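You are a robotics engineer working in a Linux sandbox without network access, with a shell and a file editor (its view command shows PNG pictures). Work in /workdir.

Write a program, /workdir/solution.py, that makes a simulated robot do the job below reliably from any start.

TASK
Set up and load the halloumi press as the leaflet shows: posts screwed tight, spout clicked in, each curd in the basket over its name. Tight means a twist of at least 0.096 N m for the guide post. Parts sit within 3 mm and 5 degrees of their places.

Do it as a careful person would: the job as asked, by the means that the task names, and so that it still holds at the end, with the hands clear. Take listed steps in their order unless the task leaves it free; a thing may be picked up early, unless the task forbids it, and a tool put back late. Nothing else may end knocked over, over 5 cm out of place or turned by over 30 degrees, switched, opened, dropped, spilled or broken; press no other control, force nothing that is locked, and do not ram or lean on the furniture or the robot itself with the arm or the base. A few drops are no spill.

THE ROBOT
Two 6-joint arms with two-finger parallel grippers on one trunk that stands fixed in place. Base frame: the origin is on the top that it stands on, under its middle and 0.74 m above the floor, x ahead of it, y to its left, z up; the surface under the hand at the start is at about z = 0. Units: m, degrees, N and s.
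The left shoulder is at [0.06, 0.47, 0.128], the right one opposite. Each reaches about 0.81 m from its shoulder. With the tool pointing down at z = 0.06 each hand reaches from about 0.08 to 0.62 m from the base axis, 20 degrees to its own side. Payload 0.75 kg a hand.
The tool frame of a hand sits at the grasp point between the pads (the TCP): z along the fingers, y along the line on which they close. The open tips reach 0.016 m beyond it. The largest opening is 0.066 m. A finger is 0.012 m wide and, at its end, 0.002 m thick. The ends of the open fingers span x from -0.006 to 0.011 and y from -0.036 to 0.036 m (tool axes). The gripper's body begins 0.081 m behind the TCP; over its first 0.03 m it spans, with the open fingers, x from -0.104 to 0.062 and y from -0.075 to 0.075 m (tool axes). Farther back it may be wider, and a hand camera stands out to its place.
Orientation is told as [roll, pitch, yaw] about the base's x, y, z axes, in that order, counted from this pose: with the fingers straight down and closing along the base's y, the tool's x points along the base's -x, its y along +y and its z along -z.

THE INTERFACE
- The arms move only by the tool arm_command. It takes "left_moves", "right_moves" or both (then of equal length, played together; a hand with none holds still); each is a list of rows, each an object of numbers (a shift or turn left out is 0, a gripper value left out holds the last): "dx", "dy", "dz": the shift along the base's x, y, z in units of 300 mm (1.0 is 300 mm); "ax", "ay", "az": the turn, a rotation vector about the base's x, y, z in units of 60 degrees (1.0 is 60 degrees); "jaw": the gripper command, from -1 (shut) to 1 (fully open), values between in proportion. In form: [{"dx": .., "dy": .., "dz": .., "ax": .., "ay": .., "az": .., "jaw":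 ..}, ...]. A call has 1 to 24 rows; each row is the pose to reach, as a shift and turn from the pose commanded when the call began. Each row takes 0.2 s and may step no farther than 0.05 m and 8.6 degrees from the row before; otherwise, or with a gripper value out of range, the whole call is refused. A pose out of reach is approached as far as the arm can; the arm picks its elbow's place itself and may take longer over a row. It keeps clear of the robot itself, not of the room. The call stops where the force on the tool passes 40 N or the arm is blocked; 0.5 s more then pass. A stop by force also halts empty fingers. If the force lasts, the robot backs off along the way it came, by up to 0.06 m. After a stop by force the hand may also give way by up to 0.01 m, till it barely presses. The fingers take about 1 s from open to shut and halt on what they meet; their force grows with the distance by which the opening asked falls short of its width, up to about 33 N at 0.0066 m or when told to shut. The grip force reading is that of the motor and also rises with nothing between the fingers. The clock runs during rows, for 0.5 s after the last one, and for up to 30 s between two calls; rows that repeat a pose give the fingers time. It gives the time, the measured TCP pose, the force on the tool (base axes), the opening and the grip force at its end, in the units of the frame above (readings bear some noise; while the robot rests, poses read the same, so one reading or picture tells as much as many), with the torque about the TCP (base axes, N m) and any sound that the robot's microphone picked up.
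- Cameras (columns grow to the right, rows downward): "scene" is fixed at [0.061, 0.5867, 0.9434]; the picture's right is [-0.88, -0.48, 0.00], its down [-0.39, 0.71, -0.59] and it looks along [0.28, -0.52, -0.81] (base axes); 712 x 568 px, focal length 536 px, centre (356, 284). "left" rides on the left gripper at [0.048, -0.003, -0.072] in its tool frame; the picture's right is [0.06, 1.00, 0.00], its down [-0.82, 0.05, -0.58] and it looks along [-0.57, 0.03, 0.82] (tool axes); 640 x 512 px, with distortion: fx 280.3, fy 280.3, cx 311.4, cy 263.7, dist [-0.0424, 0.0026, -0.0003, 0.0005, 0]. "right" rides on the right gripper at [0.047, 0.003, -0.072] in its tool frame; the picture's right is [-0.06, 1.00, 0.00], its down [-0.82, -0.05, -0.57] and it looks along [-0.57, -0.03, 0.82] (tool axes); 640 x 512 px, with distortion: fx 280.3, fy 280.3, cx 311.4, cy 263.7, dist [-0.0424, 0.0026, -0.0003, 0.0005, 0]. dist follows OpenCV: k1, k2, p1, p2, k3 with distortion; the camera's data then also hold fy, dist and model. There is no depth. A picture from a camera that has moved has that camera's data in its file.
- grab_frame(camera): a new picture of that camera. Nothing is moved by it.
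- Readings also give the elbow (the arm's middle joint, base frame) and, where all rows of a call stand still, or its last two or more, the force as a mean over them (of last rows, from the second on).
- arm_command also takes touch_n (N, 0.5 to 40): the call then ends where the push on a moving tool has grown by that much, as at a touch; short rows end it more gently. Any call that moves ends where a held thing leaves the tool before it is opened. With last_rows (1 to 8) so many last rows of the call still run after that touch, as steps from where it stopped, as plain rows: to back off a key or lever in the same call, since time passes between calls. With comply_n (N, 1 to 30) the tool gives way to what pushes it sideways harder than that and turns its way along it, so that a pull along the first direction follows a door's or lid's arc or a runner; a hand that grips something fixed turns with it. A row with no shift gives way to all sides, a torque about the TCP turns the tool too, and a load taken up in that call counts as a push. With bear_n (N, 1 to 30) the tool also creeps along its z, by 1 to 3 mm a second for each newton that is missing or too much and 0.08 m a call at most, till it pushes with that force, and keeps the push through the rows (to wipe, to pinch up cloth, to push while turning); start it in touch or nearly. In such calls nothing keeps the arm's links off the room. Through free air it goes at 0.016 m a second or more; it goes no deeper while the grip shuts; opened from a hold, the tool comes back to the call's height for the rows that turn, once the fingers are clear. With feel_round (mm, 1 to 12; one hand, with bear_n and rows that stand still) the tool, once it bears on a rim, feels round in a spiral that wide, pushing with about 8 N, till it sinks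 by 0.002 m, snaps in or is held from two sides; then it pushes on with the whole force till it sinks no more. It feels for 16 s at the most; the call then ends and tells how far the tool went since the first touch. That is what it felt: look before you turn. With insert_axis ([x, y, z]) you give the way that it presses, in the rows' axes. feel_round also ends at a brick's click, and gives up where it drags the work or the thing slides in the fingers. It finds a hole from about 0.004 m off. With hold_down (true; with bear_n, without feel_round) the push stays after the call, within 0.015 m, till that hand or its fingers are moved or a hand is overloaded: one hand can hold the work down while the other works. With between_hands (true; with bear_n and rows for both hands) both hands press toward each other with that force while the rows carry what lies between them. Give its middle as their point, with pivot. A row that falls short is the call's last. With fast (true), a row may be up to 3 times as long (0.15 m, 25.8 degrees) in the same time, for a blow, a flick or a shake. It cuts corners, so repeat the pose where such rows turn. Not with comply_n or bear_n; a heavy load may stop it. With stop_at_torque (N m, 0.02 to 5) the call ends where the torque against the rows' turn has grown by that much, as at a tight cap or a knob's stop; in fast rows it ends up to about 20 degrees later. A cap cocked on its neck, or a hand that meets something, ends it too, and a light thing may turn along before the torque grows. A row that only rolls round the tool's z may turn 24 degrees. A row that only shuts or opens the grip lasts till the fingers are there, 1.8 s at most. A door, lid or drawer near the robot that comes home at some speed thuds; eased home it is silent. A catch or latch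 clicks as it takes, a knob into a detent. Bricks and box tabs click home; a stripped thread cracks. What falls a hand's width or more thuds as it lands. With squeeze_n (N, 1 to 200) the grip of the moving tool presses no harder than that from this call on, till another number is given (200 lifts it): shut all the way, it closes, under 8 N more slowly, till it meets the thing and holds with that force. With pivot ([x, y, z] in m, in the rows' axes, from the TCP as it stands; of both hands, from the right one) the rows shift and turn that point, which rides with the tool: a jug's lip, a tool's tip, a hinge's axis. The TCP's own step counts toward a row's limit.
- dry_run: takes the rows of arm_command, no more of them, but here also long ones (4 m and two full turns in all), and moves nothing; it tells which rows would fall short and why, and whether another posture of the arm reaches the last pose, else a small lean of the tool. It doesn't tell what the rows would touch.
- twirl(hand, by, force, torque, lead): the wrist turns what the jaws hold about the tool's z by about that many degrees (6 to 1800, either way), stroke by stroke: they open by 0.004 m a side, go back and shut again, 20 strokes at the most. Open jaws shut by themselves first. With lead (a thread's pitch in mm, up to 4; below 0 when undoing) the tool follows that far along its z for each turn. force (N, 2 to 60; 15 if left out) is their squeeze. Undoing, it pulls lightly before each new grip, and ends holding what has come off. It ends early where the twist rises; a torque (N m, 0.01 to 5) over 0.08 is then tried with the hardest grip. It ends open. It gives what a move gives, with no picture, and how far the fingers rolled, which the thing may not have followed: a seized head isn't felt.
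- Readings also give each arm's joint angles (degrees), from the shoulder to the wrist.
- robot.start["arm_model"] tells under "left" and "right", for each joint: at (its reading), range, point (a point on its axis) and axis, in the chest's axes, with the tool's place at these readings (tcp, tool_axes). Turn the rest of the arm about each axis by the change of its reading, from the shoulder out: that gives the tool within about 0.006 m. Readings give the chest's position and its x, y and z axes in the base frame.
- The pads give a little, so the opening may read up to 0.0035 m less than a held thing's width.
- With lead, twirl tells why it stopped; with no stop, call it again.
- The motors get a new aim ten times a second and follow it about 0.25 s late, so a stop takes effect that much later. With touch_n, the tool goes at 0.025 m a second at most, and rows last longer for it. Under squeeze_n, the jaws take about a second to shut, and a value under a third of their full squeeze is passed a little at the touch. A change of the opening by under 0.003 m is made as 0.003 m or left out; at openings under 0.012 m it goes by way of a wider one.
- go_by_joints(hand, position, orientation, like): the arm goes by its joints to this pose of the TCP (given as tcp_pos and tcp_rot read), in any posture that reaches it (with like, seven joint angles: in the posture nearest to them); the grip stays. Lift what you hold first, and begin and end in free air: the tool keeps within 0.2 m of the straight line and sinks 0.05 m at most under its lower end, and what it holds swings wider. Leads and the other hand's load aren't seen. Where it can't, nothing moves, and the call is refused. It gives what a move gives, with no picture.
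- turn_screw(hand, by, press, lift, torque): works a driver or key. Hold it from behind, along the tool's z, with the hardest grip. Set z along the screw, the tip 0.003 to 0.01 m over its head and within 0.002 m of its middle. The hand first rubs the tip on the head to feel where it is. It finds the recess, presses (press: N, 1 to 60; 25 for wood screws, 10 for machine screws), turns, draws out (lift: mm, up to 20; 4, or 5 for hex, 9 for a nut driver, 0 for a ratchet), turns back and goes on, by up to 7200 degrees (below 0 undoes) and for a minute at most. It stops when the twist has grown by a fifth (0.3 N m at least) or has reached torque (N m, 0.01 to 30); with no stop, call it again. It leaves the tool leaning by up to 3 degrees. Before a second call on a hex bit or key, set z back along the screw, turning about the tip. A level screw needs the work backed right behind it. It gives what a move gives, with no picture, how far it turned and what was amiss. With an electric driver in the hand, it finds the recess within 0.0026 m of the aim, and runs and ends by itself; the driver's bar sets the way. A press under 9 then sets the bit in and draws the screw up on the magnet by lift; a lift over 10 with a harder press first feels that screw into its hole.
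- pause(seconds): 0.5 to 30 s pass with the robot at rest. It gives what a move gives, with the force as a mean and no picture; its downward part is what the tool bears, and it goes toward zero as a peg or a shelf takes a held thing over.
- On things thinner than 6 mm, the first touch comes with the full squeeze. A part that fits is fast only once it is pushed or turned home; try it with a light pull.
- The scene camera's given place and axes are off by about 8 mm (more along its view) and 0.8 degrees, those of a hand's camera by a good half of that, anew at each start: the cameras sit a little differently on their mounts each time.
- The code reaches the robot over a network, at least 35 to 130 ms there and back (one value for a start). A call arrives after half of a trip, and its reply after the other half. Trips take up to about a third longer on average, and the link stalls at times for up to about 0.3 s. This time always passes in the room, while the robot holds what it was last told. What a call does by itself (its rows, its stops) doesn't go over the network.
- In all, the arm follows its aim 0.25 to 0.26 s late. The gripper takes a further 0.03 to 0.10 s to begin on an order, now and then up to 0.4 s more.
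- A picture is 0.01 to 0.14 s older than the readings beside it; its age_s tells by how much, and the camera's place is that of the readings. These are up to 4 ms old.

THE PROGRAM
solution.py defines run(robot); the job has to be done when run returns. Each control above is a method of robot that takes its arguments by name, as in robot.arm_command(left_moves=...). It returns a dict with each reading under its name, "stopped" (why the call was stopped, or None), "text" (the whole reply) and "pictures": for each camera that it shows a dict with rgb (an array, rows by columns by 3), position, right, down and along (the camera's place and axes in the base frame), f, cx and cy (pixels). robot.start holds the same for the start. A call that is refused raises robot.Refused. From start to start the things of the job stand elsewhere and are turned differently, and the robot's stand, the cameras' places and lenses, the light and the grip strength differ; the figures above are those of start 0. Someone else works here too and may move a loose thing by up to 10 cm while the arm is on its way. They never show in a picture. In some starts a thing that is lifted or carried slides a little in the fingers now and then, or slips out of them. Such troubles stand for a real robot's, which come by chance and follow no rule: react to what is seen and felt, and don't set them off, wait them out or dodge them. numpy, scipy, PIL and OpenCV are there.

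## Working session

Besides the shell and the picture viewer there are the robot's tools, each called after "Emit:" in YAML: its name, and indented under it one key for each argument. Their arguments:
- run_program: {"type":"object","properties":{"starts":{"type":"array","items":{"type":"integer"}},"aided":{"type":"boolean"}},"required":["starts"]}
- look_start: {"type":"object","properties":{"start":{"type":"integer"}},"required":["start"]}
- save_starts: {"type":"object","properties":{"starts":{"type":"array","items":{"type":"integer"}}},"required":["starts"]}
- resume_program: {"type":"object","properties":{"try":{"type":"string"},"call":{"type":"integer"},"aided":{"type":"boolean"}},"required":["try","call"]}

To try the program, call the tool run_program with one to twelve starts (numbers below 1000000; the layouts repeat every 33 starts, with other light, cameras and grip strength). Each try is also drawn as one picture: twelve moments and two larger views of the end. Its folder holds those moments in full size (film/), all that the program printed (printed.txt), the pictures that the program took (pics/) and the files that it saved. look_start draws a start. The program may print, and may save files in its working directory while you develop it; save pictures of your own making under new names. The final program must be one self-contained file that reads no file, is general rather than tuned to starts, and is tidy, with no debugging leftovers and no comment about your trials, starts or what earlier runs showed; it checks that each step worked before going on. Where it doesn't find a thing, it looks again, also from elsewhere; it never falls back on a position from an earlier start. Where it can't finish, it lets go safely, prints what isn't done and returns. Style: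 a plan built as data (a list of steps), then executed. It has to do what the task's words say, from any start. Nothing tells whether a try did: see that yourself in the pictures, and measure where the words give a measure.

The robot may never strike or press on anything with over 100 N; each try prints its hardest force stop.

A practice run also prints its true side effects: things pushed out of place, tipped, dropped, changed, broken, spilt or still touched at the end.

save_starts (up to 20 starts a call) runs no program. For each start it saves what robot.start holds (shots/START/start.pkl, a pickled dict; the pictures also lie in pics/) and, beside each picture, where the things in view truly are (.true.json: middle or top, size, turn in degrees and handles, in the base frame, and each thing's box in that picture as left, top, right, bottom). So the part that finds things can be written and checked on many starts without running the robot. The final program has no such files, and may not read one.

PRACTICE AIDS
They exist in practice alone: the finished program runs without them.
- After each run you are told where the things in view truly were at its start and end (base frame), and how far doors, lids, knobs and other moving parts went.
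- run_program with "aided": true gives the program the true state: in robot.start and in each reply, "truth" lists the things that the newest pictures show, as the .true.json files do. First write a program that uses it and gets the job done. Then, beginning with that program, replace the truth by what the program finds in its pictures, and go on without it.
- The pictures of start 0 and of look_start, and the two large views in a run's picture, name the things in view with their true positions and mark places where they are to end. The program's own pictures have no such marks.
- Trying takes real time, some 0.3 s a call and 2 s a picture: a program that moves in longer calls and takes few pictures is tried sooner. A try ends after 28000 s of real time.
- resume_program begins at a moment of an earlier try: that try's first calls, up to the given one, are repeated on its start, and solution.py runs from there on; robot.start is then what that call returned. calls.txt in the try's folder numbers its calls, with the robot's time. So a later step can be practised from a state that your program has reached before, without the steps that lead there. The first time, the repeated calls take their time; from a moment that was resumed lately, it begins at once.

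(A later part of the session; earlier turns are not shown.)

```bash
cd /workdir && cat src/a_base.py src/b_shapes.py
```

```text
"""Sets up and loads the halloumi press in the order of its leaflet.

The arms first calibrate themselves from their own pictures. Every part has a
mesh model that is fitted to the edges in those pictures: on the table, in the
fingers and in its place. The job is a list of steps, each one checked by sight.
"""
import contextlib
import functools
import itertools
from dataclasses import dataclass, replace

import cv2
import numpy as np
from scipy import sparse
from scipy.spatial import cKDTree
from scipy.spatial.transform import Rotation

MM = 0.001
DEG = np.pi / 180
UP = np.array([0.0, 0.0, 1.0])
HANDS = ("left", "right")
SIDE = {"left": 1, "right": -1}


class Trouble(Exception):
    """Something did not go as it should, and may be tried again."""


class Defeat(Exception):
    """The job can't be finished."""


# ---------------------------------------------------------------- rigid poses

def turn(vector):
    return Rotation.from_rotvec(vector).as_matrix()


def turn_of(matrix):
    return Rotation.from_matrix(matrix).as_rotvec()


def spinner(axis):
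    """A function that gives the rotations about this axis by an angle or an array of them."""
    cross = np.cross(np.eye(3), axis)
    return lambda a: np.eye(3) + np.multiply.outer(np.sin(a), cross) + np.multiply.outer(1 - np.cos(a), cross @ cross)


about_x, about_y, about_z = map(spinner, np.eye(3))


def pose(position=(0, 0, 0), rotation=np.eye(3)):
    T = np.zeros((*np.broadcast_shapes(np.shape(position)[:-1], rotation.shape[:-2]), 4, 4))
    T[..., :3, :3], T[..., :3, 3], T[..., 3, 3] = rotation, position, 1
    return T


def inverse(T):
    return pose(-T[:3, :3].T @ T[:3, 3], T[:3, :3].T)


def apply(T, points):
    """The points as the pose, or each of several poses, puts them."""
    return np.asarray(points) @ T[..., :3, :3].swapaxes(-1, -2) + (T[:3, 3] if T.ndim == 2 else T[..., None, :3, 3])


def shifted(T, shift):
    return pose(T[..., :3, 3] + shift, T[..., :3, :3])


def nudged(T, twist):
    """T shifted by twist[:3] and turned about its own origin by twist[3:]."""
    return pose(T[:3, 3] + twist[:3], turn(twist[3:]) @ orthonormal(T[:3, :3]))


def twist_between(A, B):
    return np.r_[B[:3, 3] - A[:3, 3], turn_of(B[:3, :3] @ A[:3, :3].T)]


def norm(v):
    return np.linalg.norm(v, axis=-1)


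def unit(v):
    return v / np.maximum(norm(v), 1e-12)[..., None]


def orthonormal(matrix):
    u, _, v = np.linalg.svd(matrix)
    return u @ v


def wrap(angle):
    return (angle + np.pi) % (2 * np.pi) - np.pi


def heading(T):
    return np.arctan2(T[1, 0], T[0, 0])


def lean(T):
    return np.arccos(np.clip(T[..., 2, 2], -1, 1))


def tool_axes(yaw, tilt=0.0):
    """Fingers down, then tilted by tilt toward the compass direction yaw."""
    return about_z(yaw) @ about_y(np.pi - tilt)


# ----------------------------------------------------------------- kinematics

LINKS = np.array([[0, 0, 0], [0, 0, 0], [0.05955, 0, 0.3], [0, 0, 0.2], [0, 0, 0.1], [0, 0, 0.1047]])
TCP_BEYOND_ROLL = 0.095
JOINT_LOW = np.array([-120, -95, 29, -130, 18, -166]) * DEG
JOINT_HIGH = np.array([120, 66, 165, 130, 120, 166]) * DEG


def forward(shoulder, q):
    """The tool pose, and each joint's point and axis, for one set of angles or many."""
    R, p, points, axes = about_z(0 * q[..., 0]), shoulder, [], []
    for i, link in enumerate(LINKS):
        bends = i in (1, 2, 4)
        p = p + R @ link
        points.append(p)
        axes.append(R[..., 1 if bends else 2])
        R = R @ (about_y if bends else about_z)(q[..., i])
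    return pose(p + R[..., 2] * TCP_BEYOND_ROLL, R), np.stack(points, -2), np.stack(axes, -2)


def backward(shoulder, T, least_elbow=0.0):
    """Joint angles with the elbow up and the wrist unflipped. Out of reach, the hand falls short."""
    wrist = T[..., :3, 3] - T[..., :3, 2] * (LINKS[5, 2] + TCP_BEYOND_ROLL) - shoulder
    upper, fore, crook = norm(LINKS[2]), LINKS[3, 2] + LINKS[4, 2], np.arctan2(LINKS[2, 0], LINKS[2, 2])
    bend = np.arccos(np.clip((norm(wrist) ** 2 - upper ** 2 - fore ** 2) / (2 * upper * fore), -1, 1))
    bend = np.maximum(bend, least_elbow - crook)
    waist = np.arctan2(wrist[..., 1], wrist[..., 0])
    lift = (np.arctan2(norm(wrist[..., :2]), wrist[..., 2]) - crook
            - np.arctan2(fore * np.sin(bend), upper + fore * np.cos(bend)))
    W = (about_z(waist) @ about_y(lift + bend + crook)).swapaxes(-1, -2) @ T[..., :3, :3]
    return np.stack([waist, lift, bend + crook, np.arctan2(W[..., 1, 2], W[..., 0, 2]),
                     lean(W), np.arctan2(W[..., 2, 1], -W[..., 2, 0])], -1)


def within_limits(q, grace=0.0):
    return bool(((JOINT_LOW - grace < q) & (q < JOINT_HIGH + grace)).all())


# --------------------------------------------------------------------- shapes
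# A shape is a list of lofts: stacks of closed rings of points, in millimetres.

def lathe(profile, x=0.0, y=0.0, sides=32):
    """A round body from (radius, height) pairs, bottom first and up the outside."""
    a = np.arange(sides) * 2 * np.pi / sides
    return np.array([np.c_[x + r * np.cos(a), y + r * np.sin(a), np.full(sides, z)] for r, z in profile])


def solid(*rings):
    """A convex body between anticlockwise rings, closed at both ends."""
    rings = np.array(rings, float)
    ends = [np.broadcast_to(ring.mean(0), ring.shape) for ring in (rings[0], rings[-1])]
    return np.array([ends[0], *rings, ends[1]])


def prism(outline, z0, z1):
    return solid(*[[(x, y, z) for x, y in outline] for z in (z0, z1)])


def box(x0, x1, y0, y1, z0, z1):
    return prism([(x0, y0), (x1, y0), (x1, y1), (x0, y1)], z0, z1)


def hoop(inner, outer, z0, z1, x=0.0, y=0.0):
    return lathe([(outer, z0), (outer, z1), (inner, z1), (inner, z0)], x, y, 24)


def mirrored(loft):
    return loft[:, ::-1] * [1, -1, 1]


class Shape:
    """Triangles (what it hides), edge samples (what it looks like) and skin points (what it touches).
    The true edges may stray from the samples by its roughness."""

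    def __init__(self, lofts, step=2.0, grain=3.0, rough=0.15):
        self.lofts = [rings.reshape(-1, 3) * MM for rings in lofts]
        triangles, edges = [], []
        for rings in lofts:
            ahead = np.roll(rings, -1, 1)
            a, b, c, d = rings[:-1], ahead[:-1], ahead[1:], rings[1:]
            normal = unit(np.cross(c - a, d - b))
            triangles += [np.stack([a, b, c], 2), np.stack([a, c, d], 2)]
            padded = np.concatenate([-normal[:1], normal, -normal[-1:]])
            edges.append(np.stack([rings, ahead, padded[:-1], padded[1:]], 2).reshape(-1, 4, 3))
            walls = slice(int(np.ptp(rings[0], axis=0).max() == 0),
                          len(a) - int(np.ptp(rings[-1], axis=0).max() == 0))
            edges.append(np.stack([a, d, np.roll(normal, 1, 1), normal], 2)[walls].reshape(-1, 4, 3))
        triangles = np.concatenate([t.reshape(-1, 3, 3) for t in triangles])
        area = norm(np.cross(triangles[:, 1] - triangles[:, 0], triangles[:, 2] - triangles[:, 0])) / 2
        self.triangles = triangles[area > 1e-6] * MM

        edges = np.concatenate(edges)
        count = np.ceil(norm(edges[:, 1] - edges[:, 0]) / step).astype(int)
        share = np.concatenate([(np.arange(n) + 0.5) / max(n, 1) for n in count])[:, None]
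        edges = np.repeat(edges, count, 0)
        self.points = (edges[:, 0] * (1 - share) + edges[:, 1] * share) * MM
        self.tangents = unit(edges[:, 1] - edges[:, 0])
        self.normals = edges[:, 2:]
        self.crease = (self.normals[:, 0] * self.normals[:, 1]).sum(1) < 0.7
        self.rough = np.full(len(edges), rough * MM)

        rng = np.random.default_rng(0)
        chosen = rng.choice(len(area), int(6 * area.sum() / grain ** 2), p=area / area.sum())
        skin = np.einsum("nk,nkd->nd", rng.dirichlet([1, 1, 1], len(chosen)), triangles[chosen])
        skin = np.vstack([self.points[self.crease] / MM, skin])
        self.skin = skin[np.unique(np.floor(skin / grain), axis=0, return_index=True)[1]] * MM
        corners = self.triangles.reshape(-1, 3)
        self.centre = (corners.min(0) + corners.max(0)) / 2
        self.radius = norm(corners - self.centre).max()


# The board's frame: origin on the table under the middle of its top, x away from the names.
DECK = 86
FRONT = -49.5
RING_Y = (99, 33, -33, -99)
NAME_Y = {99: 99, 33: 42}
STUD_Y = 157
STUD_TOP = 95.5
CUP_SEAT = (-105, 0, 8.7)
CRADLE_SEAT = (FRONT - 1.1, 0, 66.5)
PEG_Y = 66
PEG_TOP = 55
BEAM_TOP = 16
POST_LENGTH, POST_WIDTH = 125, 18
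CURD_HEIGHT = 44
BASKET_FLOOR = 3.7
FOLLOWER_HEIGHT = 30
SLATE_TOP = 5.3

SPOUT_WALLS = [box(0, 21.4, 9.2, 11.8, 2, 16), prism([(21.4, 9.2), (49, 4.5), (49, 6.7), (21.4, 11.8)], 2, 10)]
BOARD_SIDES = [box(-59.5, 59.5, 130, 159.5, 0, 61), box(-70, FRONT, 13.2, 16.4, 66.5, 71.5),
               lathe([(3.7, DECK), (3.7, STUD_TOP), (0, STUD_TOP)], 0, STUD_Y, 16)]
SHAPES = {
    "board": Shape([box(FRONT, -FRONT, -179.7, 179.7, 61, DECK), box(-139, -39.5, -34, 34, 0, 7.5),
                    box(-39.5, -8.5, -130, 130, 0, 7), box(-70, FRONT, -16.4, 16.4, 59, 66.5),
                    hoop(24.1, 28.1, 7.5, 13, CUP_SEAT[0]), *[hoop(27, 31.7, DECK, 90.4, 0, y) for y in RING_Y],
                    *BOARD_SIDES, *map(mirrored, BOARD_SIDES)], step=3),
    "beam": Shape([box(-18, 18, -176, 176, 0, BEAM_TOP),
                   *[lathe([(10, BEAM_TOP), (10, BEAM_TOP - 0.5)], 0, y, 24) for y in (-STUD_Y, STUD_Y)],
                   *[lathe([(6, BEAM_TOP), (6, 50), (3.7, PEG_TOP), (0, PEG_TOP)], 0, y, 16) for y in (-PEG_Y, PEG_Y)]]),
    "post": Shape([lathe([(0, 0), (15.5, 0), (15.5, 12), (9, 12), (9, 115), (6, POST_LENGTH), (0, POST_LENGTH)])]),
    "cup": Shape([lathe([(0, 0), (22.8, 0), (26.2, 46), (23, 46), (20.7, 5), (20, 3.6), (18.6, 3), (0, 3)])], rough=0.3),
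    "spout": Shape([prism([(0, -11.8), (21.4, -11.8), (49, -6.7), (49, 6.7), (21.4, 11.8), (0, 11.8)], 0, 2),
                    *SPOUT_WALLS, *map(mirrored, SPOUT_WALLS)], step=1.5, grain=2),
    "basket": Shape([lathe([(0, 0), (24.9, 0), (29, 35.8), (26.1, 35.8), (22.9, 6), (22.2, 4.4), (20.7, BASKET_FLOOR),
                            (0, BASKET_FLOOR)])], rough=0.6),
    "curd": Shape([lathe([(0, 0), (18, 0), (19.4, 0.4), (20.4, 1.4), (20.9, 2.8), (24.3, 41.5), (24, 42.8), (23.1, 43.7),
                          (21.8, CURD_HEIGHT), (0, CURD_HEIGHT)])]),
    "follower": Shape([lathe([(0, 0), (23.3, 0), (23.3, 7.8), (8.8, 7.8), (8.8, FOLLOWER_HEIGHT), (0, FOLLOWER_HEIGHT)])]),
    "weight": Shape([lathe([(6.5, 0), (24.8, 0), (24.8, 29.8), (6.5, 29.8), (6.5, 0)])]),
    "leaflet": Shape([solid([(0, -210, 4), (3, -210, 4), (3, 210, 4), (0, 210, 4)],
                            [(148, -210, 266), (151, -210, 266), (151, 210, 266), (148, 210, 266)]),
                      box(3, 160, -210, 210, 0, 4)], step=6, grain=6),
    "slate": Shape([box(-165, 165, -33.6, 33.6, 0, SLATE_TOP)], step=4, grain=4),
}

# The robot's own bases and pole; one finger in the tool's axes, its gripping face at y = 0; the gripper's body.
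FIXTURES = Shape([*[lathe([(103, 0), (103, 170), (0, 170)], 60, y) for y in (-470, 470)],
                  lathe([(58, 0), (58, 45), (40, 45), (40, 110), (30, 110), (30, 700), (0, 700)], -18)], step=5, grain=5)
FINGER_BLADE = solid([(-28, 5, -56), (22, 5, -56), (22, 28.5, -56), (-28, 28.5, -56)],
                     [(-25, 4, -42), (21.5, 4, -42), (21.5, 28, -42), (-25, 28, -42)],
                     [(-2, 0, 15.4), (7, 0, 17.9), (7, 2, 17.9), (-2, 2, 15.4)])
FINGER_ROOT = box(-20, 27, 7, 29, -76, -42)
FINGERS = {1: Shape([FINGER_BLADE, FINGER_ROOT], step=4, grain=5),
           -1: Shape([mirrored(FINGER_BLADE), mirrored(FINGER_ROOT)], step=4, grain=5)}
GRIPPER_BODY = Shape([box(-22, 22, -76, 76, -100, -76), box(-108, -30, -25, 25, -130, -81), box(26, 64, -9, 9, -93, -70),
                      lathe([(0, -220), (48, -220), (48, -135), (32, -104)], sides=12)], step=8, grain=12)
```

```bash
cd /workdir && cat src/d_arm.py
```

```text
# ----------------------------------------------------------------------- arms

WEIGHTS = 9.81 * np.array([0, 0, 0.86, 0, 0.51, 0.65])
COMPLIANCE = np.array([0, 0.17, 0.15, 0.6, 0.4, 0]) * DEG
FRICTION = np.array([0.27, 0.2, 0.25, 0.03, 0.08, 0.05]) * DEG
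FRICTION_PER_SAG = 0.3
WAKE_UP = np.array([0, 0, 0, 0, 0, 0.9]) * DEG
WIDEST = 0.066
ROW_SHIFT, ROW_TURN = 0.03, 6 * DEG
PATH_ROWS = 18


def camera_pose(picture):
    return pose(picture["position"], orthonormal(np.c_[picture["right"], picture["down"], picture["along"]]))


class Arm:
    """One arm, in true angles and poses. Its moves make up for the sag and friction of its joints."""

    def __init__(self, robot, hand):
        model, chest = robot.start["arm_model"][hand], np.array(robot.start["chest position"])
        self.robot, self.hand = robot, hand
        self.shoulder = self.told_shoulder = np.round(chest + model["point"][1], 3)
        self.offsets, self.load, self.jaw, self.mounts_seen = np.zeros(6), 0.0, WIDEST, []
        self.friction, self.table_tint = FRICTION, np.zeros(3, np.float32)
        self.cargo, self.held, self.shunned, self.clicked = None, None, [], False
        self.read(robot.start)
        self.mount = self.told_mount = inverse(self.tool) @ camera_pose(robot.start["pictures"][hand])
        self.command = self.reading + self.sag(self.reading)

    def read(self, reply):
        axes = Rotation.from_euler("xyz", reply[self.hand + "_tcp_rot"], degrees=True).as_matrix() @ tool_axes(0)
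        self.reading = backward(self.told_shoulder, pose(reply[self.hand + "_tcp_pos"], axes))
        self.opening = reply[self.hand + "_gripper_width"]
        self.reply = reply
        if self.cargo:
            self.cargo.pose = self.tool @ self.held

    def hold(self, thing):
        """From now on the thing's pose rides with the tool."""
        self.cargo, self.held = thing, inverse(self.tool) @ thing.pose

    @property
    def cargo_skin(self):
        return apply(self.held, self.cargo.shape.skin[::3]) if self.cargo else np.zeros((0, 3))

    @property
    def q(self):
        return self.reading + self.offsets

    @property
    def tool(self):
        return self.tool_at(self.q)

    def tool_at(self, q):
        return forward(self.shoulder, q)[0]

    def line(self, A, B):
        """Joint angles along the straight line from A to B, or None where it leaves the arm's reach."""
        twist = twist_between(A, B)
        count = 2 + int(max(norm(twist[:3]) / 0.008, norm(twist[3:]) / (3 * DEG)))
        path = np.array([backward(self.shoulder, nudged(A, twist * share)) for share in np.linspace(0, 1, count)])
        return path if within_limits(path[1:], 5 * DEG) and np.abs(np.diff(path, axis=0)).max() < 30 * DEG else None

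    @property
    def holding(self):
        return self.jaw == 0 and self.opening > 5 * MM

    @property
    def twist(self):
        """The torque on the tool about the upright, with the joints' friction."""
        return self.reply[self.hand + "_moment"][2]

    def sag(self, q):
        """By how much the command has to lead the joints so that they bear the arm and its load."""
        T, points, axes = forward(self.shoulder, q)
        levers = np.cross(axes[:, None], np.vstack([points, T[:3, 3]]) - points[:, None])[..., 2]
        return COMPLIANCE * (np.triu(levers) @ np.r_[WEIGHTS, self.load])

    def send(self, commands, **options):
        start, rows = forward(self.shoulder, self.command)[0], []
        jump = twist_between(start, forward(self.shoulder, commands[0])[0])
        lead_in = np.linspace(self.command, commands[0], 2 + int(norm(jump[:3]) / 0.04 + norm(jump[3:]) / (8 * DEG)))
        for command in [*lead_in[1:], *commands[1:]]:
            twist = twist_between(start, forward(self.shoulder, command)[0]) / np.repeat([0.3, 60 * DEG], 3)
            rows.append(dict(zip(("dx", "dy", "dz", "ax", "ay", "az"), twist.tolist()), jaw=2 * self.jaw / WIDEST - 1))
        try:
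            self.read(self.robot.arm_command(**{self.hand + "_moves": rows}, **options))
        except self.robot.Refused as refusal:
            raise Trouble(f"a move of the {self.hand} arm was refused: {refusal}")
        self.command = commands[-1]
        self.clicked |= any(sound in self.reply["text"] for sound in ("snap", "click"))
        if self.reply["stopped"] or "out of reach" in self.reply["text"]:
            self.command = self.reading + self.sag(self.reading)
            self.balk(self.reply["stopped"] or "out of reach")

    def balk(self, reason):
        """Gives up a move. Unless that is for a lost load, later plans shun the posture."""
        if "left the tool" not in reason:
            self.shunned.append(self.q)
        raise Trouble(f"the {self.hand} arm was stopped: {reason}")

    def relax(self):
        self.send([self.reading + self.sag(self.reading)] * 2)

    def drive(self, targets, free=True, relax=True):
        """One call through the targets. After a move through free air, the miss corrects the next commands."""
        start, targets, way, commands = self.reading, targets - self.offsets, np.zeros(6), []
        for q, step in zip(targets, np.diff([start, *targets], axis=0)):
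            way, sag = np.where(np.abs(step) > 0.01 * DEG, np.sign(step), way), self.sag(q)
            commands.append(q + sag + way * (self.friction + FRICTION_PER_SAG * np.abs(sag)))
        rest = targets[-1] + sag
        self.send(commands + [commands[-1] + WAKE_UP, commands[-1] - WAKE_UP, rest + WAKE_UP, rest] * relax)
        if free:
            miss, slid = (targets[-1] - self.reading).clip(-DEG, DEG), np.abs(targets[-1] - start) > DEG
            self.command = self.command - 0.4 * np.abs(way) * miss
            self.friction = np.clip(self.friction + 0.1 * slid * way * miss, 0, 3 * FRICTION)

    def follow(self, path, pace=1.0, free=True):
        """Runs along a path of joint angles, easing in and out."""
        path = np.array(path)
        tools = [self.tool_at(q) for q in path]
        twists = np.array([twist_between(a, b) for a, b in zip(tools, tools[1:])])
        rows = np.maximum(norm(twists[:, :3]) / ROW_SHIFT, norm(twists[:, 3:]) / ROW_TURN)
        clock = np.r_[0, np.cumsum(rows / pace + 1e-6)]
        calls = int(clock[-1] / (PATH_ROWS - 3)) + 1
        span = clock[-1] / calls
        speeds = np.ones(int(span) + 1) if span < 2 else np.r_[0.3, 0.7, np.ones(int(span) - 1), 0.6, 0.25, 0.08]
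        for call in range(calls):
            times = span * (call + np.cumsum(speeds) / speeds.sum())
            self.drive(np.array([np.interp(times, clock, joint) for joint in path.T]).T, free)

    def glide(self, T, pace=1.0, free=True):
        path = self.line(self.tool, T)
        if path is None:
            raise Trouble(f"the {self.hand} arm has no straight way there")
        self.follow(path, pace, free)

    def miss(self, T, tip):
        """The twist that would take the tool to T, with its shift measured at the tip, a point of the tool."""
        return twist_between(self.tool @ pose(tip), T @ pose(tip))

    def inch(self, T, tip, arc, free=True):
        """A step of a few millimetres. The wrist stands in for the sticky waist and elbow where it can."""
        tool, points, axes = forward(self.shoulder, self.q)
        weights = np.repeat([1, 0.02], 3)
        slopes, miss = np.c_[np.cross(axes, apply(tool, tip) - points), axes], self.miss(T, tip)
        for moving in ([1, 3, 4, 5], [0, 1, 3, 4, 5], [1, 2, 3, 4, 5], [0, 1, 2, 3, 4, 5]):
            step = np.zeros(6)
            step[moving] = np.linalg.lstsq((slopes[moving] * weights).T, miss * weights, rcond=1e-3)[0]
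            if norm((miss - step @ slopes)[3:]) < 0.75 * arc:
                break
        self.drive(self.q + step * [[0.6], [1]], free)

    def settle(self, T, tip, within=0.8 * MM, arc=1.2 * DEG):
        """Corrects the pose in free air till the tip is off by no more than that, or twice as much in height."""
        for attempt in range(9):
            miss, lenience = self.miss(T, tip), 1.2 ** max(attempt - 3, 0)
            off = norm(miss[:3] * [1, 1, 0.5])
            if off < within * lenience and norm(miss[3:]) < arc * lenience:
                return
            if attempt >= 3 and off > 4 * MM:
                break
            if norm(miss[:3]) > 6 * MM or norm(miss[3:]) > 3 * DEG:
                self.glide(T, 0.3)
            else:
                self.inch(T, tip, arc)
        self.relax()
        self.balk("it is held up")

    def grip(self, opening, squeeze=200):
        self.jaw = float(np.clip(opening, 0, WIDEST))
        self.send([self.command] * 3, squeeze_n=squeeze)

    def press(self, force):
        """Bears down where the tool stands, harder and harder, till a click has been heard."""
        q, load = self.q, self.load
        try:
            for self.load in -np.arange(10, force + 1, 5):
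                if not self.clicked:
                    self.drive(q[None], free=False)
        finally:
            self.load = load

    def look(self):
        picture = self.robot.grab_frame(camera=self.hand)["pictures"][self.hand]
        told_tool = forward(self.told_shoulder, self.reading)[0]
        self.mounts_seen.append(inverse(told_tool) @ camera_pose(picture))
        return View(self, picture, camera_pose(picture))
```

```bash
cd /workdir && cat src/h_workshop.py | head -290
```

```text
# -------------------------------------------------------------------- looking

SURVEY = [(-15, 0.26, 0.28, -8, 0, 25), (-15, 0.40, 0.26, 8, -20, -20), (0, 0.47, 0.24, 10, 0, 0),
          (20, 0.46, 0.25, 8, 18, 25), (17, 0.37, 0.27, 0, 0, -60), (17, 0.24, 0.32, 0, 22, 0),
          (45, 0.25, 0.28, -12, 0, -25), (49, 0.38, 0.29, 12, -22, 15), (45, 0.52, 0.28, 24, 0, -15),
          (70, 0.47, 0.26, 10, 15, 0), (75, 0.38, 0.25, -5, 0, 60), (85, 0.27, 0.29, -5, -18, 0)]
SCENERY = ("board", "leaflet", "slate")
PATCHES = np.array([(x, y, 0) for x in (0.15, 0.4, 0.65) for y in (-0.5, -0.25, 0, 0.25, 0.5)])
PATCH = np.array([(x, y, 0.03) for x in (-0.1, 0, 0.1) for y in (-0.1, 0, 0.1)])
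NEARBY = dict(x=5, y=5, z=3, yaw=4)
PUSHED = dict(x=12, y=12, z=3, yaw=8)
ASKEW = dict(x=4, y=4, z=4, roll=5, pitch=5, yaw=2)
PERCHED = dict(x=7, y=7, z=7, roll=12, pitch=12, yaw=4)
FIT_DOUBT = dict(x=1.5, y=1.5, z=1.5, roll=0.5, pitch=0.5, yaw=1.5)


class Table:
    """The two arms, and what their cameras have shown of the things on the table."""

    def __init__(self, robot):
        self.arms, self.things, self.names = [Arm(robot, hand) for hand in HANDS], [], {}

    def all_of(self, kind):
        return [thing for thing in self.things if thing.kind == kind]

    def others(self, thing):
        return [other for other in self.things if other is not thing and not other.lost]

    def relief(self, without=None):
        return Relief([thing for thing in self.things if thing is not without])

    @property
    def board(self):
        return self.all_of("board")[0]

    def go(self, arm, goal):
        for path in route(arm, goal, self.relief(arm.cargo)):
            arm.follow(path)

    def park(self, arm):
        if np.abs(arm.q - stance(arm, *PARKED)).max() > 8 * DEG:
            self.go(arm, stance(arm, *PARKED))

    def travel(self, arm, goal):
        """Parks the other arm and takes this one to these joint angles."""
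        self.park(self.arms[arm is self.arms[0]])
        self.go(arm, goal)

    def look_at(self, points, count, distance, facing=UP):
        """Pictures of the points from up to so many sides."""
        views = []
        for arm, q in viewpoints(self.arms, points, self.relief(), count, distance, facing):
            with contextlib.suppress(Trouble):
                self.travel(arm, q)
                if arm.jaw < WIDEST:
                    arm.grip(WIDEST)
                views.append(arm.look())
        if not views:
            raise Trouble("no hand can get a look")
        return views

    def look_over(self, swing):
        """Pictures of the whole table from above, taken with the waists swung so many degrees inward."""
        views = []
        for arm in self.arms:
            arm.follow(np.linspace(arm.q, stance(arm, *PARKED)))
        for arm in self.arms:
            for inward, *place in SURVEY:
                arm.follow(np.linspace(arm.q, stance(arm, inward + swing, *place)))
                views.append(arm.look())
            arm.follow(np.linspace(arm.q, stance(arm, *PARKED)))
        return views

    def survey(self):
        """Calibrates the arms by pictures of the table and finds all the things."""
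        views = []
        for swing in (0, -9):
            views += self.look_over(swing)
            if calibrate(self.arms, views) < 0.6:
                for arm in self.arms:
                    learn_table_tint(arm, [view for view in views if view.arm is arm])
                self.things = find_things(views, dict.fromkeys(SCENERY, 1), [])
                if self.all_of("board") and self.all_of("leaflet"):
                    break
        else:
            raise Defeat("the board and the leaflet can't be made out")
        self.things += find_things(views, {kind: LOOKS[kind].count for kind in HANDLING}, self.things)
        for kind in HANDLING:
            for _ in range(LOOKS[kind].count - len(self.all_of(kind))):
                self.things.append(Thing(kind, self.board.pose, lost=True))
                self.search_table(self.things[-1])

    def read_name_pair(self, pair, count):
        """Reads two names on the board's front by the colour of their letters."""
        patches = {y: name_patch(self.board, y) for y in pair}
        points = np.vstack([patch[::12, ::20].reshape(-1, 3) for patch in patches.values()])
        front, bodies = -self.board.pose[:3, 0], [(thing.shape, thing.pose) for thing in self.others(None)]
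        views = self.look_at(points, count, 0.16, front)
        for y, patch in patches.items():
            inks = [redness_of_ink(patch, view) for view in views if view.shows(patch)[1].all()
                    and view.hidden(patch[::6, ::6].reshape(-1, 3) + front * MM, bodies).mean() < 0.15]
            if inks:
                self.names[y] = "chilli" if np.mean(inks) > 0.25 else "mint" if np.mean(inks) < -0.2 else "plain"

    def read_names(self):
        """Reads the names, and looks again at them and at the curds till the two agree."""
        curds = self.all_of("curd")
        for count in (1, 3, 5):
            for pair in (RING_Y[:2], RING_Y[2:]):
                self.read_name_pair(pair, count)
            for curd in (curd for curd in curds if count > 1 and not curd.lost):
                curd.flavour = flavour_of(curd, self.look_at(curd.marks, count - 1, 0.16), self.others(curd))
            if sorted(self.names.values()) == sorted(curd.flavour for curd in curds):
                return
        raise Defeat("the names don't match the curds that are seen")

    def search_table(self, thing):
        """Looks for a lost thing round its last place, and then all over the table."""
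        last = thing.centre * [1, 1, 0]
        for middle in [last, *PATCHES[norm(PATCHES - last).argsort()]]:
            with contextlib.suppress(Trouble):
                views = self.look_at(middle + PATCH, 4, 0.24)
                area = (middle[:2] + [[-0.2], [0.2]]).clip(*TABLE_TOP)
                for found in find_things(views, {thing.kind: 1}, self.others(thing), area):
                    thing.pose, thing.flavour = found.pose, thing.flavour or found.flavour
                    thing.lost = thing.placed = False
                    return

    def find_again(self, thing):
        thing.lost = not self.refit(thing, self.look_at(thing.marks, 2, 0.18), [PUSHED, PERCHED], 0.65)
        if thing.lost:
            self.search_table(thing)
        if thing.lost:
            raise Defeat(f"a {thing.kind} isn't found")

    def refit(self, thing, views, plays, least=0.5):
        """Fits the thing anew within those plays, if it then has at least that merit. Tells whether it has."""
        others = self.others(thing)
        frame = dict(axes=about_z(heading(thing.pose)), pivot=thing.pose[:3, :3] @ thing.shape.centre)
        doubt, *plays = [spread_of(**play | dict(yaw=play["yaw"] * thing.turns), **frame)
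                         for play in ({name: FIT_DOUBT[name] for name in plays[0]}, *plays)]
        T, found = best_fit(thing.shape, thing.pose, views, doubt, plays, others)
        if merit_of(Thing(thing.kind, T), found, views, others) < least:
            return False
        thing.pose = T
        return True

    def board_shift(self, views, without=None, **play):
        """How far from its known pose these pictures show the board, with the parts on it."""
        board, play = self.board, play or dict(x=5, y=5, z=3)
        parts = [board] + [thing for thing in self.others(without) if thing.placed]
        pivot = np.mean([view.tool[:3, 3] for view in views], 0) - board.pose[:3, 3]
        T, found = best_fit(Assembly(parts), board.pose, views, spread_of(1.5, 1.5, 1.5, 0.1, 0.1, 0.3, pivot=pivot),
                            [spread_of(**play, pivot=pivot)], [thing for thing in self.others(None) if thing not in parts])
        if found < 0.45:
            raise Trouble("the board isn't where it was")
        return T @ inverse(board.pose)

    def move_board(self, shift):
        """Moves the board's pose, and those of the parts on it, by as much of the shift as lies along the table."""
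        before, moved = self.board.pose, shift @ self.board.pose
        self.board.pose = pose(moved[:3, 3] * [1, 1, 0], about_z(heading(moved)))
        for thing in self.things:
            if thing.placed:
                thing.pose = self.board.pose @ inverse(before) @ thing.pose

    def locate_board(self):
        """Looks at the board from end to end, for it may have been pushed; in need, from farther off."""
        views = []
        for y in (STUD_Y, -STUD_Y):
            points = np.array([(x, y * share, DECK + 5) for x in (FRONT, -FRONT) for share in (0, 0.5, 1.1)]) * MM
            views += self.look_at(apply(self.board.pose, points), 1, 0.2)
        try:
            self.move_board(self.board_shift(views, x=20, y=20, yaw=6))
        except Trouble:
            views += self.look_at(self.board.centre + PATCH, 4, 0.3)
            for found in find_things(views, {"board": 1}, []):
                self.move_board(found.pose @ inverse(self.board.pose))
        self.move_board(self.board_shift(views, x=3, y=3, z=2, yaw=1))


# ------------------------------------------------------------------- handling

SLIDES = [dict(x=4, z=4, pitch=10), dict(x=5, y=2, z=5, roll=5, pitch=10, yaw=5), dict(x=14, z=14, pitch=30)]
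DODGES = np.array([(0, 0, 0), (0, 0, 0), (0, 1, 0), (0, -1, 0), (1.5, 0, 0), (-1.5, 0, 0)]) * MM
TIGHT = 0.096
MOST_TURNING = 9 * 360
HARDEST_PRESS = 50


class Hands(Table):
    """What the hands do with the things.

    While fingers are round a thing, busy holds their arm and the opening that frees it.
    While a thing is off its support, carried holds its leg and a copy of it as it stood.
    """

    def __init__(self, robot):
        super().__init__(robot)
        self.busy, self.carried = None, None

    def fit_in_hand(self, leg, view):
        """Finds how the held thing lies in the fingers, where it may have slid."""
        arm, thing = leg.arm, leg.arm.cargo
        frame = dict(axes=arm.tool[:3, :3], pivot=apply(arm.tool, leg.grasp.pinch) - thing.pose[:3, 3])
        T, found = best_fit(thing.shape, thing.pose, [view], spread_of(1, 0.5, 1, 0.3, 0.4, 0.3, **frame),
                            [spread_of(**slide, **frame) for slide in SLIDES], self.others(thing))
        if found > 0.55:
            thing.pose = T
            arm.hold(thing)
        if not arm.holding or (leg.final and found <= 0.55):
            arm.balk(f"the {thing.kind} isn't seen in its fingers")

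    def sight(self, arm, thing):
        """Checks from where the hand is that the thing is still there, and corrects its pose."""
        thing.lost = not self.refit(thing, [arm.look()], [NEARBY], 0.35 if thing.placed else 0.5)
        if thing.lost:
            raise Trouble(f"the {thing.kind} isn't where it was")
        return thing.pose

    def approach(self, arm, T, opening):
        self.travel(arm, backward(arm.shoulder, standoff(T)))
        arm.grip(opening)

    def close_on(self, arm, thing, width):
        arm.grip(0, HANDLING[thing.kind].squeeze)
        thing.lost = not -3.5 * MM < arm.opening - width < 2 * MM
        if thing.lost:
            raise Trouble(f"the fingers didn't close on the {thing.kind}")

    def take(self, thing, leg):
        arm, grasp, handling = leg.arm, leg.grasp, HANDLING[thing.kind]
        self.approach(arm, thing.pose @ grasp.tool, grasp.opening)
        T = self.sight(arm, thing) @ grasp.tool
        near = nudged(T, 0.42 * twist_between(T, standoff(T)))
        self.busy = arm, grasp.opening
        arm.glide(near, 0.5)
        arm.settle(near, grasp.pinch)
        T = self.sight(arm, thing) @ grasp.tool
        arm.glide(shifted(T, 1.5 * MM * UP), 0.25)
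        arm.settle(T, grasp.pinch, MM)
        self.close_on(arm, thing, grasp.width)
        self.carried = leg, replace(thing)
        arm.hold(thing)
        arm.held[1, 3] -= apply(arm.held @ grasp.tool, grasp.pinch)[1]
        rise = handling.gates[0] * MM + HOVER if thing.placed else LIFT
        arm.load, arm.clicked, thing.placed = handling.weight, False, False
        arm.glide(shifted(arm.tool, rise * UP), 0.3)
        self.fit_in_hand(leg, arm.look())

    def lower(self, arm, seat, way, foot, end, arc):
        """Lowers the tool in small steps till it is so far above the seat, or is held up. Gives its height."""
        height = aim = -arm.miss(seat, foot)[2]
        while height > end + 0.7 * MM:
            aim = max(aim - 4 * MM, end) if aim > end else aim - 2 * MM
            arm.inch(shifted(seat, aim * way), foot, arc, free=False)
            before, height = height, -arm.miss(seat, foot)[2]
            if height - aim > (4.5 if before - height < 0.8 * MM else 8) * MM:
                break
        return height

    def aim(self, leg):
        """Looks at the held thing and the board at once. Gives the target as this arm has to take it."""
        view = leg.arm.look()
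        self.fit_in_hand(leg, view)
        return self.board_shift([view]) @ leg.target if leg.final else leg.target

    def descend(self, leg, target, gates, way):
        """Takes the held thing down through the gates to the target. Tells whether it got there."""
        arm, handling = leg.arm, HANDLING[leg.arm.cargo.kind]
        seat, foot, arc = target @ inverse(arm.held), arm.held[:3, 3], min(1.2 * DEG, 1.2 * MM / arm.cargo.shape.radius)
        for gate, end in zip(gates, [*gates[1:], 0]):
            arm.settle(shifted(seat, gate * way), foot, (0.6 if leg.final else 2) * MM, arc)
            height = self.lower(arm, seat, way, foot, end, arc)
            if height > end + (handling.slack if leg.final else 12) * MM:
                arm.glide(shifted(seat, (gates[0] + HOVER) * way), 0.25)
                return False
        if leg.final and not handling.guided:
            arm.settle(shifted(seat, (max(height, 0) + 0.5 * MM) * way), foot, 0.7 * MM, arc)
        return True

    def bring(self, leg):
        """Carries the held thing to its target and lowers it there; where it is held up, a little to one side."""
        arm, kind = leg.arm, leg.arm.cargo.kind
        gates = np.array(HANDLING[kind].gates if leg.final else [6]) * MM
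        way = UP + HANDLING[kind].slant * leg.target[:3, 0]
        self.travel(arm, backward(arm.shoulder, shifted(leg.target, (gates[0] + HOVER) * way) @ inverse(arm.held)))
        if not any(self.descend(leg, self.aim(leg) @ pose(aside), gates, way) for aside in DODGES):
```

```bash
cd /workdir && cat src/h_workshop.py | tail -n +291
```

```text
            raise Trouble(f"the {kind} doesn't go down into its place")

    def let_go(self):
        """Opens the fingers and draws the hand back, by the first way that is within its reach."""
        arm, opening = self.busy
        arm.load, arm.cargo, self.carried = 0.0, None, None
        arm.relax()
        arm.grip(opening)
        self.busy = None
        for shift in ((standoff(arm.tool) - arm.tool)[:3, 3], -STANDOFF * arm.tool[:3, 2], 0.4 * STANDOFF * UP):
            if arm.line(arm.tool, shifted(arm.tool, shift)) is not None:
                return arm.glide(shifted(arm.tool, shift), 0.3)

    def set_down(self, leg, origin):
        """Lifts the held thing clear and sets it down on the table: where it was taken, or else on a free spot."""
        arm, relief = leg.arm, self.relief(leg.arm.cargo)
        if not np.isfinite(relief.crowding(arm, arm.q[None], arm.opening, arm.cargo_skin)):
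            with contextlib.suppress(Trouble):
                arm.glide(shifted(arm.tool, (HANDLING[origin.kind].gates[0] * MM + HOVER) * UP), 0.25)
        back = [replace(leg, target=origin.pose, final=False)] * (not origin.placed)
        for way in back + ways_down(leg, origin.kind, free_spots(origin.kind, relief), relief)[:2]:
            with contextlib.suppress(Trouble):
                if arm.holding:
                    return self.bring(way)
        raise Trouble(f"the {origin.kind} can't be set down")

    def free_hands(self):
        """Sets down what is held and draws the hand back. What has slipped out is to be looked for under it."""
        if self.carried:
            leg, origin = self.carried
            if leg.arm.holding:
                self.set_down(leg, origin)
            else:
                thing, below = leg.arm.cargo, leg.arm.tool[:3, 3] * [1, 1, 0]
                ends = [end for end in (origin, replace(origin, pose=leg.target, placed=leg.final))
                        if norm((end.centre - below)[:2]) < 0.06]
                end = (*ends, Thing(thing.kind, shifted(LOOKS[thing.kind].rest, below)))[0]
                thing.pose, thing.placed, thing.lost = end.pose, end.placed, True
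        if self.busy:
            self.let_go()

    def carry_to(self, thing, goal, click):
        """Takes the thing to the goal on the board, by way of other spots where no one grasp serves."""
        for _ in range(4):
            relief = self.relief(thing)
            leg = first_leg(self.arms, thing, goal, relief)
            if leg.cost > 3 * COST_OF_A_LEG:
                leg = first_leg(self.arms, thing, goal, relief, free_spots(thing.kind, relief))
            if leg.arm is None:
                break
            self.take(thing, leg)
            self.bring(leg)
            if leg.final and click:
                leg.arm.press(HARDEST_PRESS)
                if not leg.arm.clicked:
                    raise Trouble(f"the {thing.kind} doesn't click in")
            thing.placed = leg.final
            if leg.final:
                return
            self.let_go()
        raise Trouble(f"no hand can bring the {thing.kind} to its place")

    def rehearse(self, arm, post, stroke, stretches):
        """Makes the stroke with open fingers. Gives it so corrected that the post keeps its place
        between them, and for each stretch the twist that is no more than the joints' friction."""
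        arm.settle(shifted(stroke[0], self.sight(arm, post)[:3, 3]), STROKE_PINCH)
        seen, idle = [self.sight(arm, post)[:3, 3]], []
        path = backward(arm.shoulder, shifted(stroke, seen[0]))
        for stretch in stretches:
            arm.drive(path[stretch], relax=False)
            idle.append(arm.twist)
            seen.append(self.sight(arm, post)[:3, 3])
        arm.follow(path[::-1])
        drift = np.polynomial.polynomial.polyfit([0] + [stretch[-1] for stretch in stretches], seen, 2)
        drift = np.polynomial.polynomial.polyval(np.arange(len(stroke)), drift).T
        return shifted(stroke, drift - drift[0]), idle

    def screw(self, post):
        """Turns the post on its stud, stroke by stroke, till it keeps resisting with more than the twist that is asked."""
        arm, stroke = best_stroke(self.arms, pose(post.pose[:3, 3]), self.relief(post))
        sweep, resisted = (len(stroke) - 1) * STROKE_STEP, []
        stretches = np.array_split(np.arange(1, len(stroke)), max(round(sweep / 35), 2))
        self.approach(arm, shifted(stroke[0], post.pose[:3, 3]), STROKE_OPENING)
        self.busy = arm, STROKE_OPENING
        stroke, idle = self.rehearse(arm, post, stroke, stretches)
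        for _ in range(MOST_TURNING // sweep):
            tools = shifted(stroke, self.sight(arm, post)[:3, 3])
            path = backward(arm.shoulder, tools)
            arm.settle(tools[0], STROKE_PINCH)
            self.close_on(arm, post, POST_WIDTH * MM)
            for stretch, friction in zip(stretches, idle):
                arm.drive(path[stretch], free=False, relax=False)
                resisted.append(arm.twist - friction > TIGHT)
                if sum(resisted[-4:]) >= 3:
                    return
            arm.grip(STROKE_OPENING)
            arm.follow(path[::-1])
        raise Trouble("the post doesn't get tight")

    def stand_down(self):
        """Lets go of what is held and parks both arms, as far as that can be done."""
        for action in (self.free_hands, self.free_hands, *[functools.partial(self.park, arm) for arm in self.arms]):
            with contextlib.suppress(Trouble):
                action()


# ------------------------------------------------------------------- the steps

ALLOWED_SHIFT, ALLOWED_TURN = 3 * MM, 5 * DEG
SHARES = (0.75, 0.8, 0.85, 0.9, 0.95, 1, 1, 1, 1, 1)


@dataclass(frozen=True)
class Step:
    """A part, its seat and heading on the board in millimetres and degrees, how it is made fast there,
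    and the steps whose parts it covers."""
    kind: str
    seat: tuple
    yaw: float = 0.0
    fastening: str = ""
    covers: tuple = ()

    def __str__(self):
        return f"the {self.kind} at {self.seat[1]:+.0f} mm along the board"

    def place(self, board):
        return board.pose @ pose(np.array(self.seat) * MM, about_z(self.yaw * DEG))


def misfit(thing, place):
    """How far the thing is from the place, as a share of what the task allows."""
    miss, sideways = inverse(place) @ thing.pose, 0.7 if HANDLING[thing.kind].guided else 1
    shift = (apply(miss, thing.shape.centre) - thing.shape.centre) * [sideways, sideways, 1]
    return max(norm(shift) / ALLOWED_SHIFT, max(lean(miss), np.arcsin(abs(miss[1, 0])) * thing.turns) / ALLOWED_TURN)


class Workshop(Hands):
    """Does the steps and checks them."""

    def __init__(self, robot):
        super().__init__(robot)
        self.parts, self.seated = {}, set()

    def choose(self, step):
        """The part that suits the step and is the easiest to bring."""
        flavour = self.names[step.seat[1]] if step.kind == "curd" else ""
        loose = [thing for thing in self.all_of(step.kind) if thing not in self.parts.values() and thing.flavour == flavour]
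        goal = step.place(self.board)
        return min(loose, key=lambda thing: (first_leg(self.arms, thing, goal, self.relief(thing)).cost,
                                             abs(thing.centre[1])))

    def goal(self, step):
        """The step's place; for a part that stands free on another, halfway between that and the other's middle."""
        place = step.place(self.board)
        for below in step.covers if not HANDLING[step.kind].guided else ():
            place = shifted(place, (self.parts[below].centre - place[:3, 3]) * [0.5, 0.5, 0])
        return place

    def tighten(self, step):
        """Screws the post down. That may walk the board, which is looked at anew."""
        post = self.parts[step]
        try:
            self.screw(post)
        finally:
            walk, post.pose = (post.pose - step.place(self.board))[:3, 3], step.place(self.board)
            self.move_board(pose(walk))
        self.seated.add(step)
        self.let_go()
        self.locate_board()

    def measure(self, step, count):
        """The misfit of the step's part, against the board, in pictures from so many sides."""
        thing = self.parts[step]
        views = self.look_at(replace(thing, pose=step.place(self.board)).marks, count, 0.16)
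        self.move_board(self.board_shift(views, thing))
        for view in views:
            view.stand_at(inverse(self.board_shift([view], thing)) @ view.tool)
        thing.pose = step.place(self.board)
        thing.lost = not self.refit(thing, views, [ASKEW, PERCHED])
        return np.inf if thing.lost else misfit(thing, step.place(self.board))

    def fit(self, step, share):
        """Places and fastens the step's part unless that is done, and checks it to this share of what is allowed."""
        for thing in self.all_of(step.kind):
            if thing.lost:
                self.find_again(thing)
        thing = self.parts[step] = self.parts.get(step) or self.choose(step)
        for below in step.covers if not thing.placed else ():
            self.complete(below, SHARES[3:])
        if not thing.placed or not (step in self.seated or step.fastening == "screw"):
            self.seated.discard(step)
            self.carry_to(thing, self.goal(step), step.fastening == "click")
            if step.fastening != "screw":
                self.seated.add(step)
            self.let_go()
        if step not in self.seated:
            self.tighten(step)
        if all(self.measure(step, count) > share for count in (2, 4)):
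            if not step.fastening:
                self.seated.discard(step)
            raise Trouble(f"the {thing.kind} doesn't sit in its place")

    def complete(self, step, shares=SHARES):
        """Does the step. After trouble it frees the hands, looks at the board anew and tries again."""
        trouble = None
        for share in shares:
            try:
                if trouble:
                    self.free_hands()
                    self.locate_board()
                return self.fit(step, share)
            except Trouble as reason:
                trouble = reason
        raise Defeat(trouble)


# ------------------------------------------------------------------- the plan

def layer(kind, height, below=None):
    """A step for each of the board's rings, each one covering that of the layer below."""
    return [Step(kind, (0, y, height), covers=(below[i],) if below else ()) for i, y in enumerate(RING_Y)]


BEAM_SEAT = DECK + BASKET_FLOOR + CURD_HEIGHT + FOLLOWER_HEIGHT
BASKETS = layer("basket", DECK)
CURDS = layer("curd", DECK + BASKET_FLOOR, BASKETS)
FOLLOWERS = layer("follower", DECK + BASKET_FLOOR + CURD_HEIGHT, CURDS)
PLAN = [
    *[Step("post", (0, y, DECK), fastening="screw") for y in (STUD_Y, -STUD_Y)],
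    Step("cup", CUP_SEAT),
    Step("spout", CRADLE_SEAT, 180, "click"),
    *BASKETS,
    *CURDS,
    *FOLLOWERS,
    Step("beam", (0, 0, BEAM_SEAT), covers=tuple(FOLLOWERS)),
    *[Step("weight", (0, y, BEAM_SEAT + BEAM_TOP)) for y in (PEG_Y, -PEG_Y)],
]


def run(robot):
    shop, left = Workshop(robot), list(PLAN)
    try:
        shop.survey()
        shop.read_names()
        while left:
            shop.complete(left[0])
            left.pop(0)
    except (Trouble, Defeat) as reason:
        print(f"Stopped, for {reason}. Not done: {'; '.join(map(str, left))}.")
    finally:
        shop.stand_down()
```

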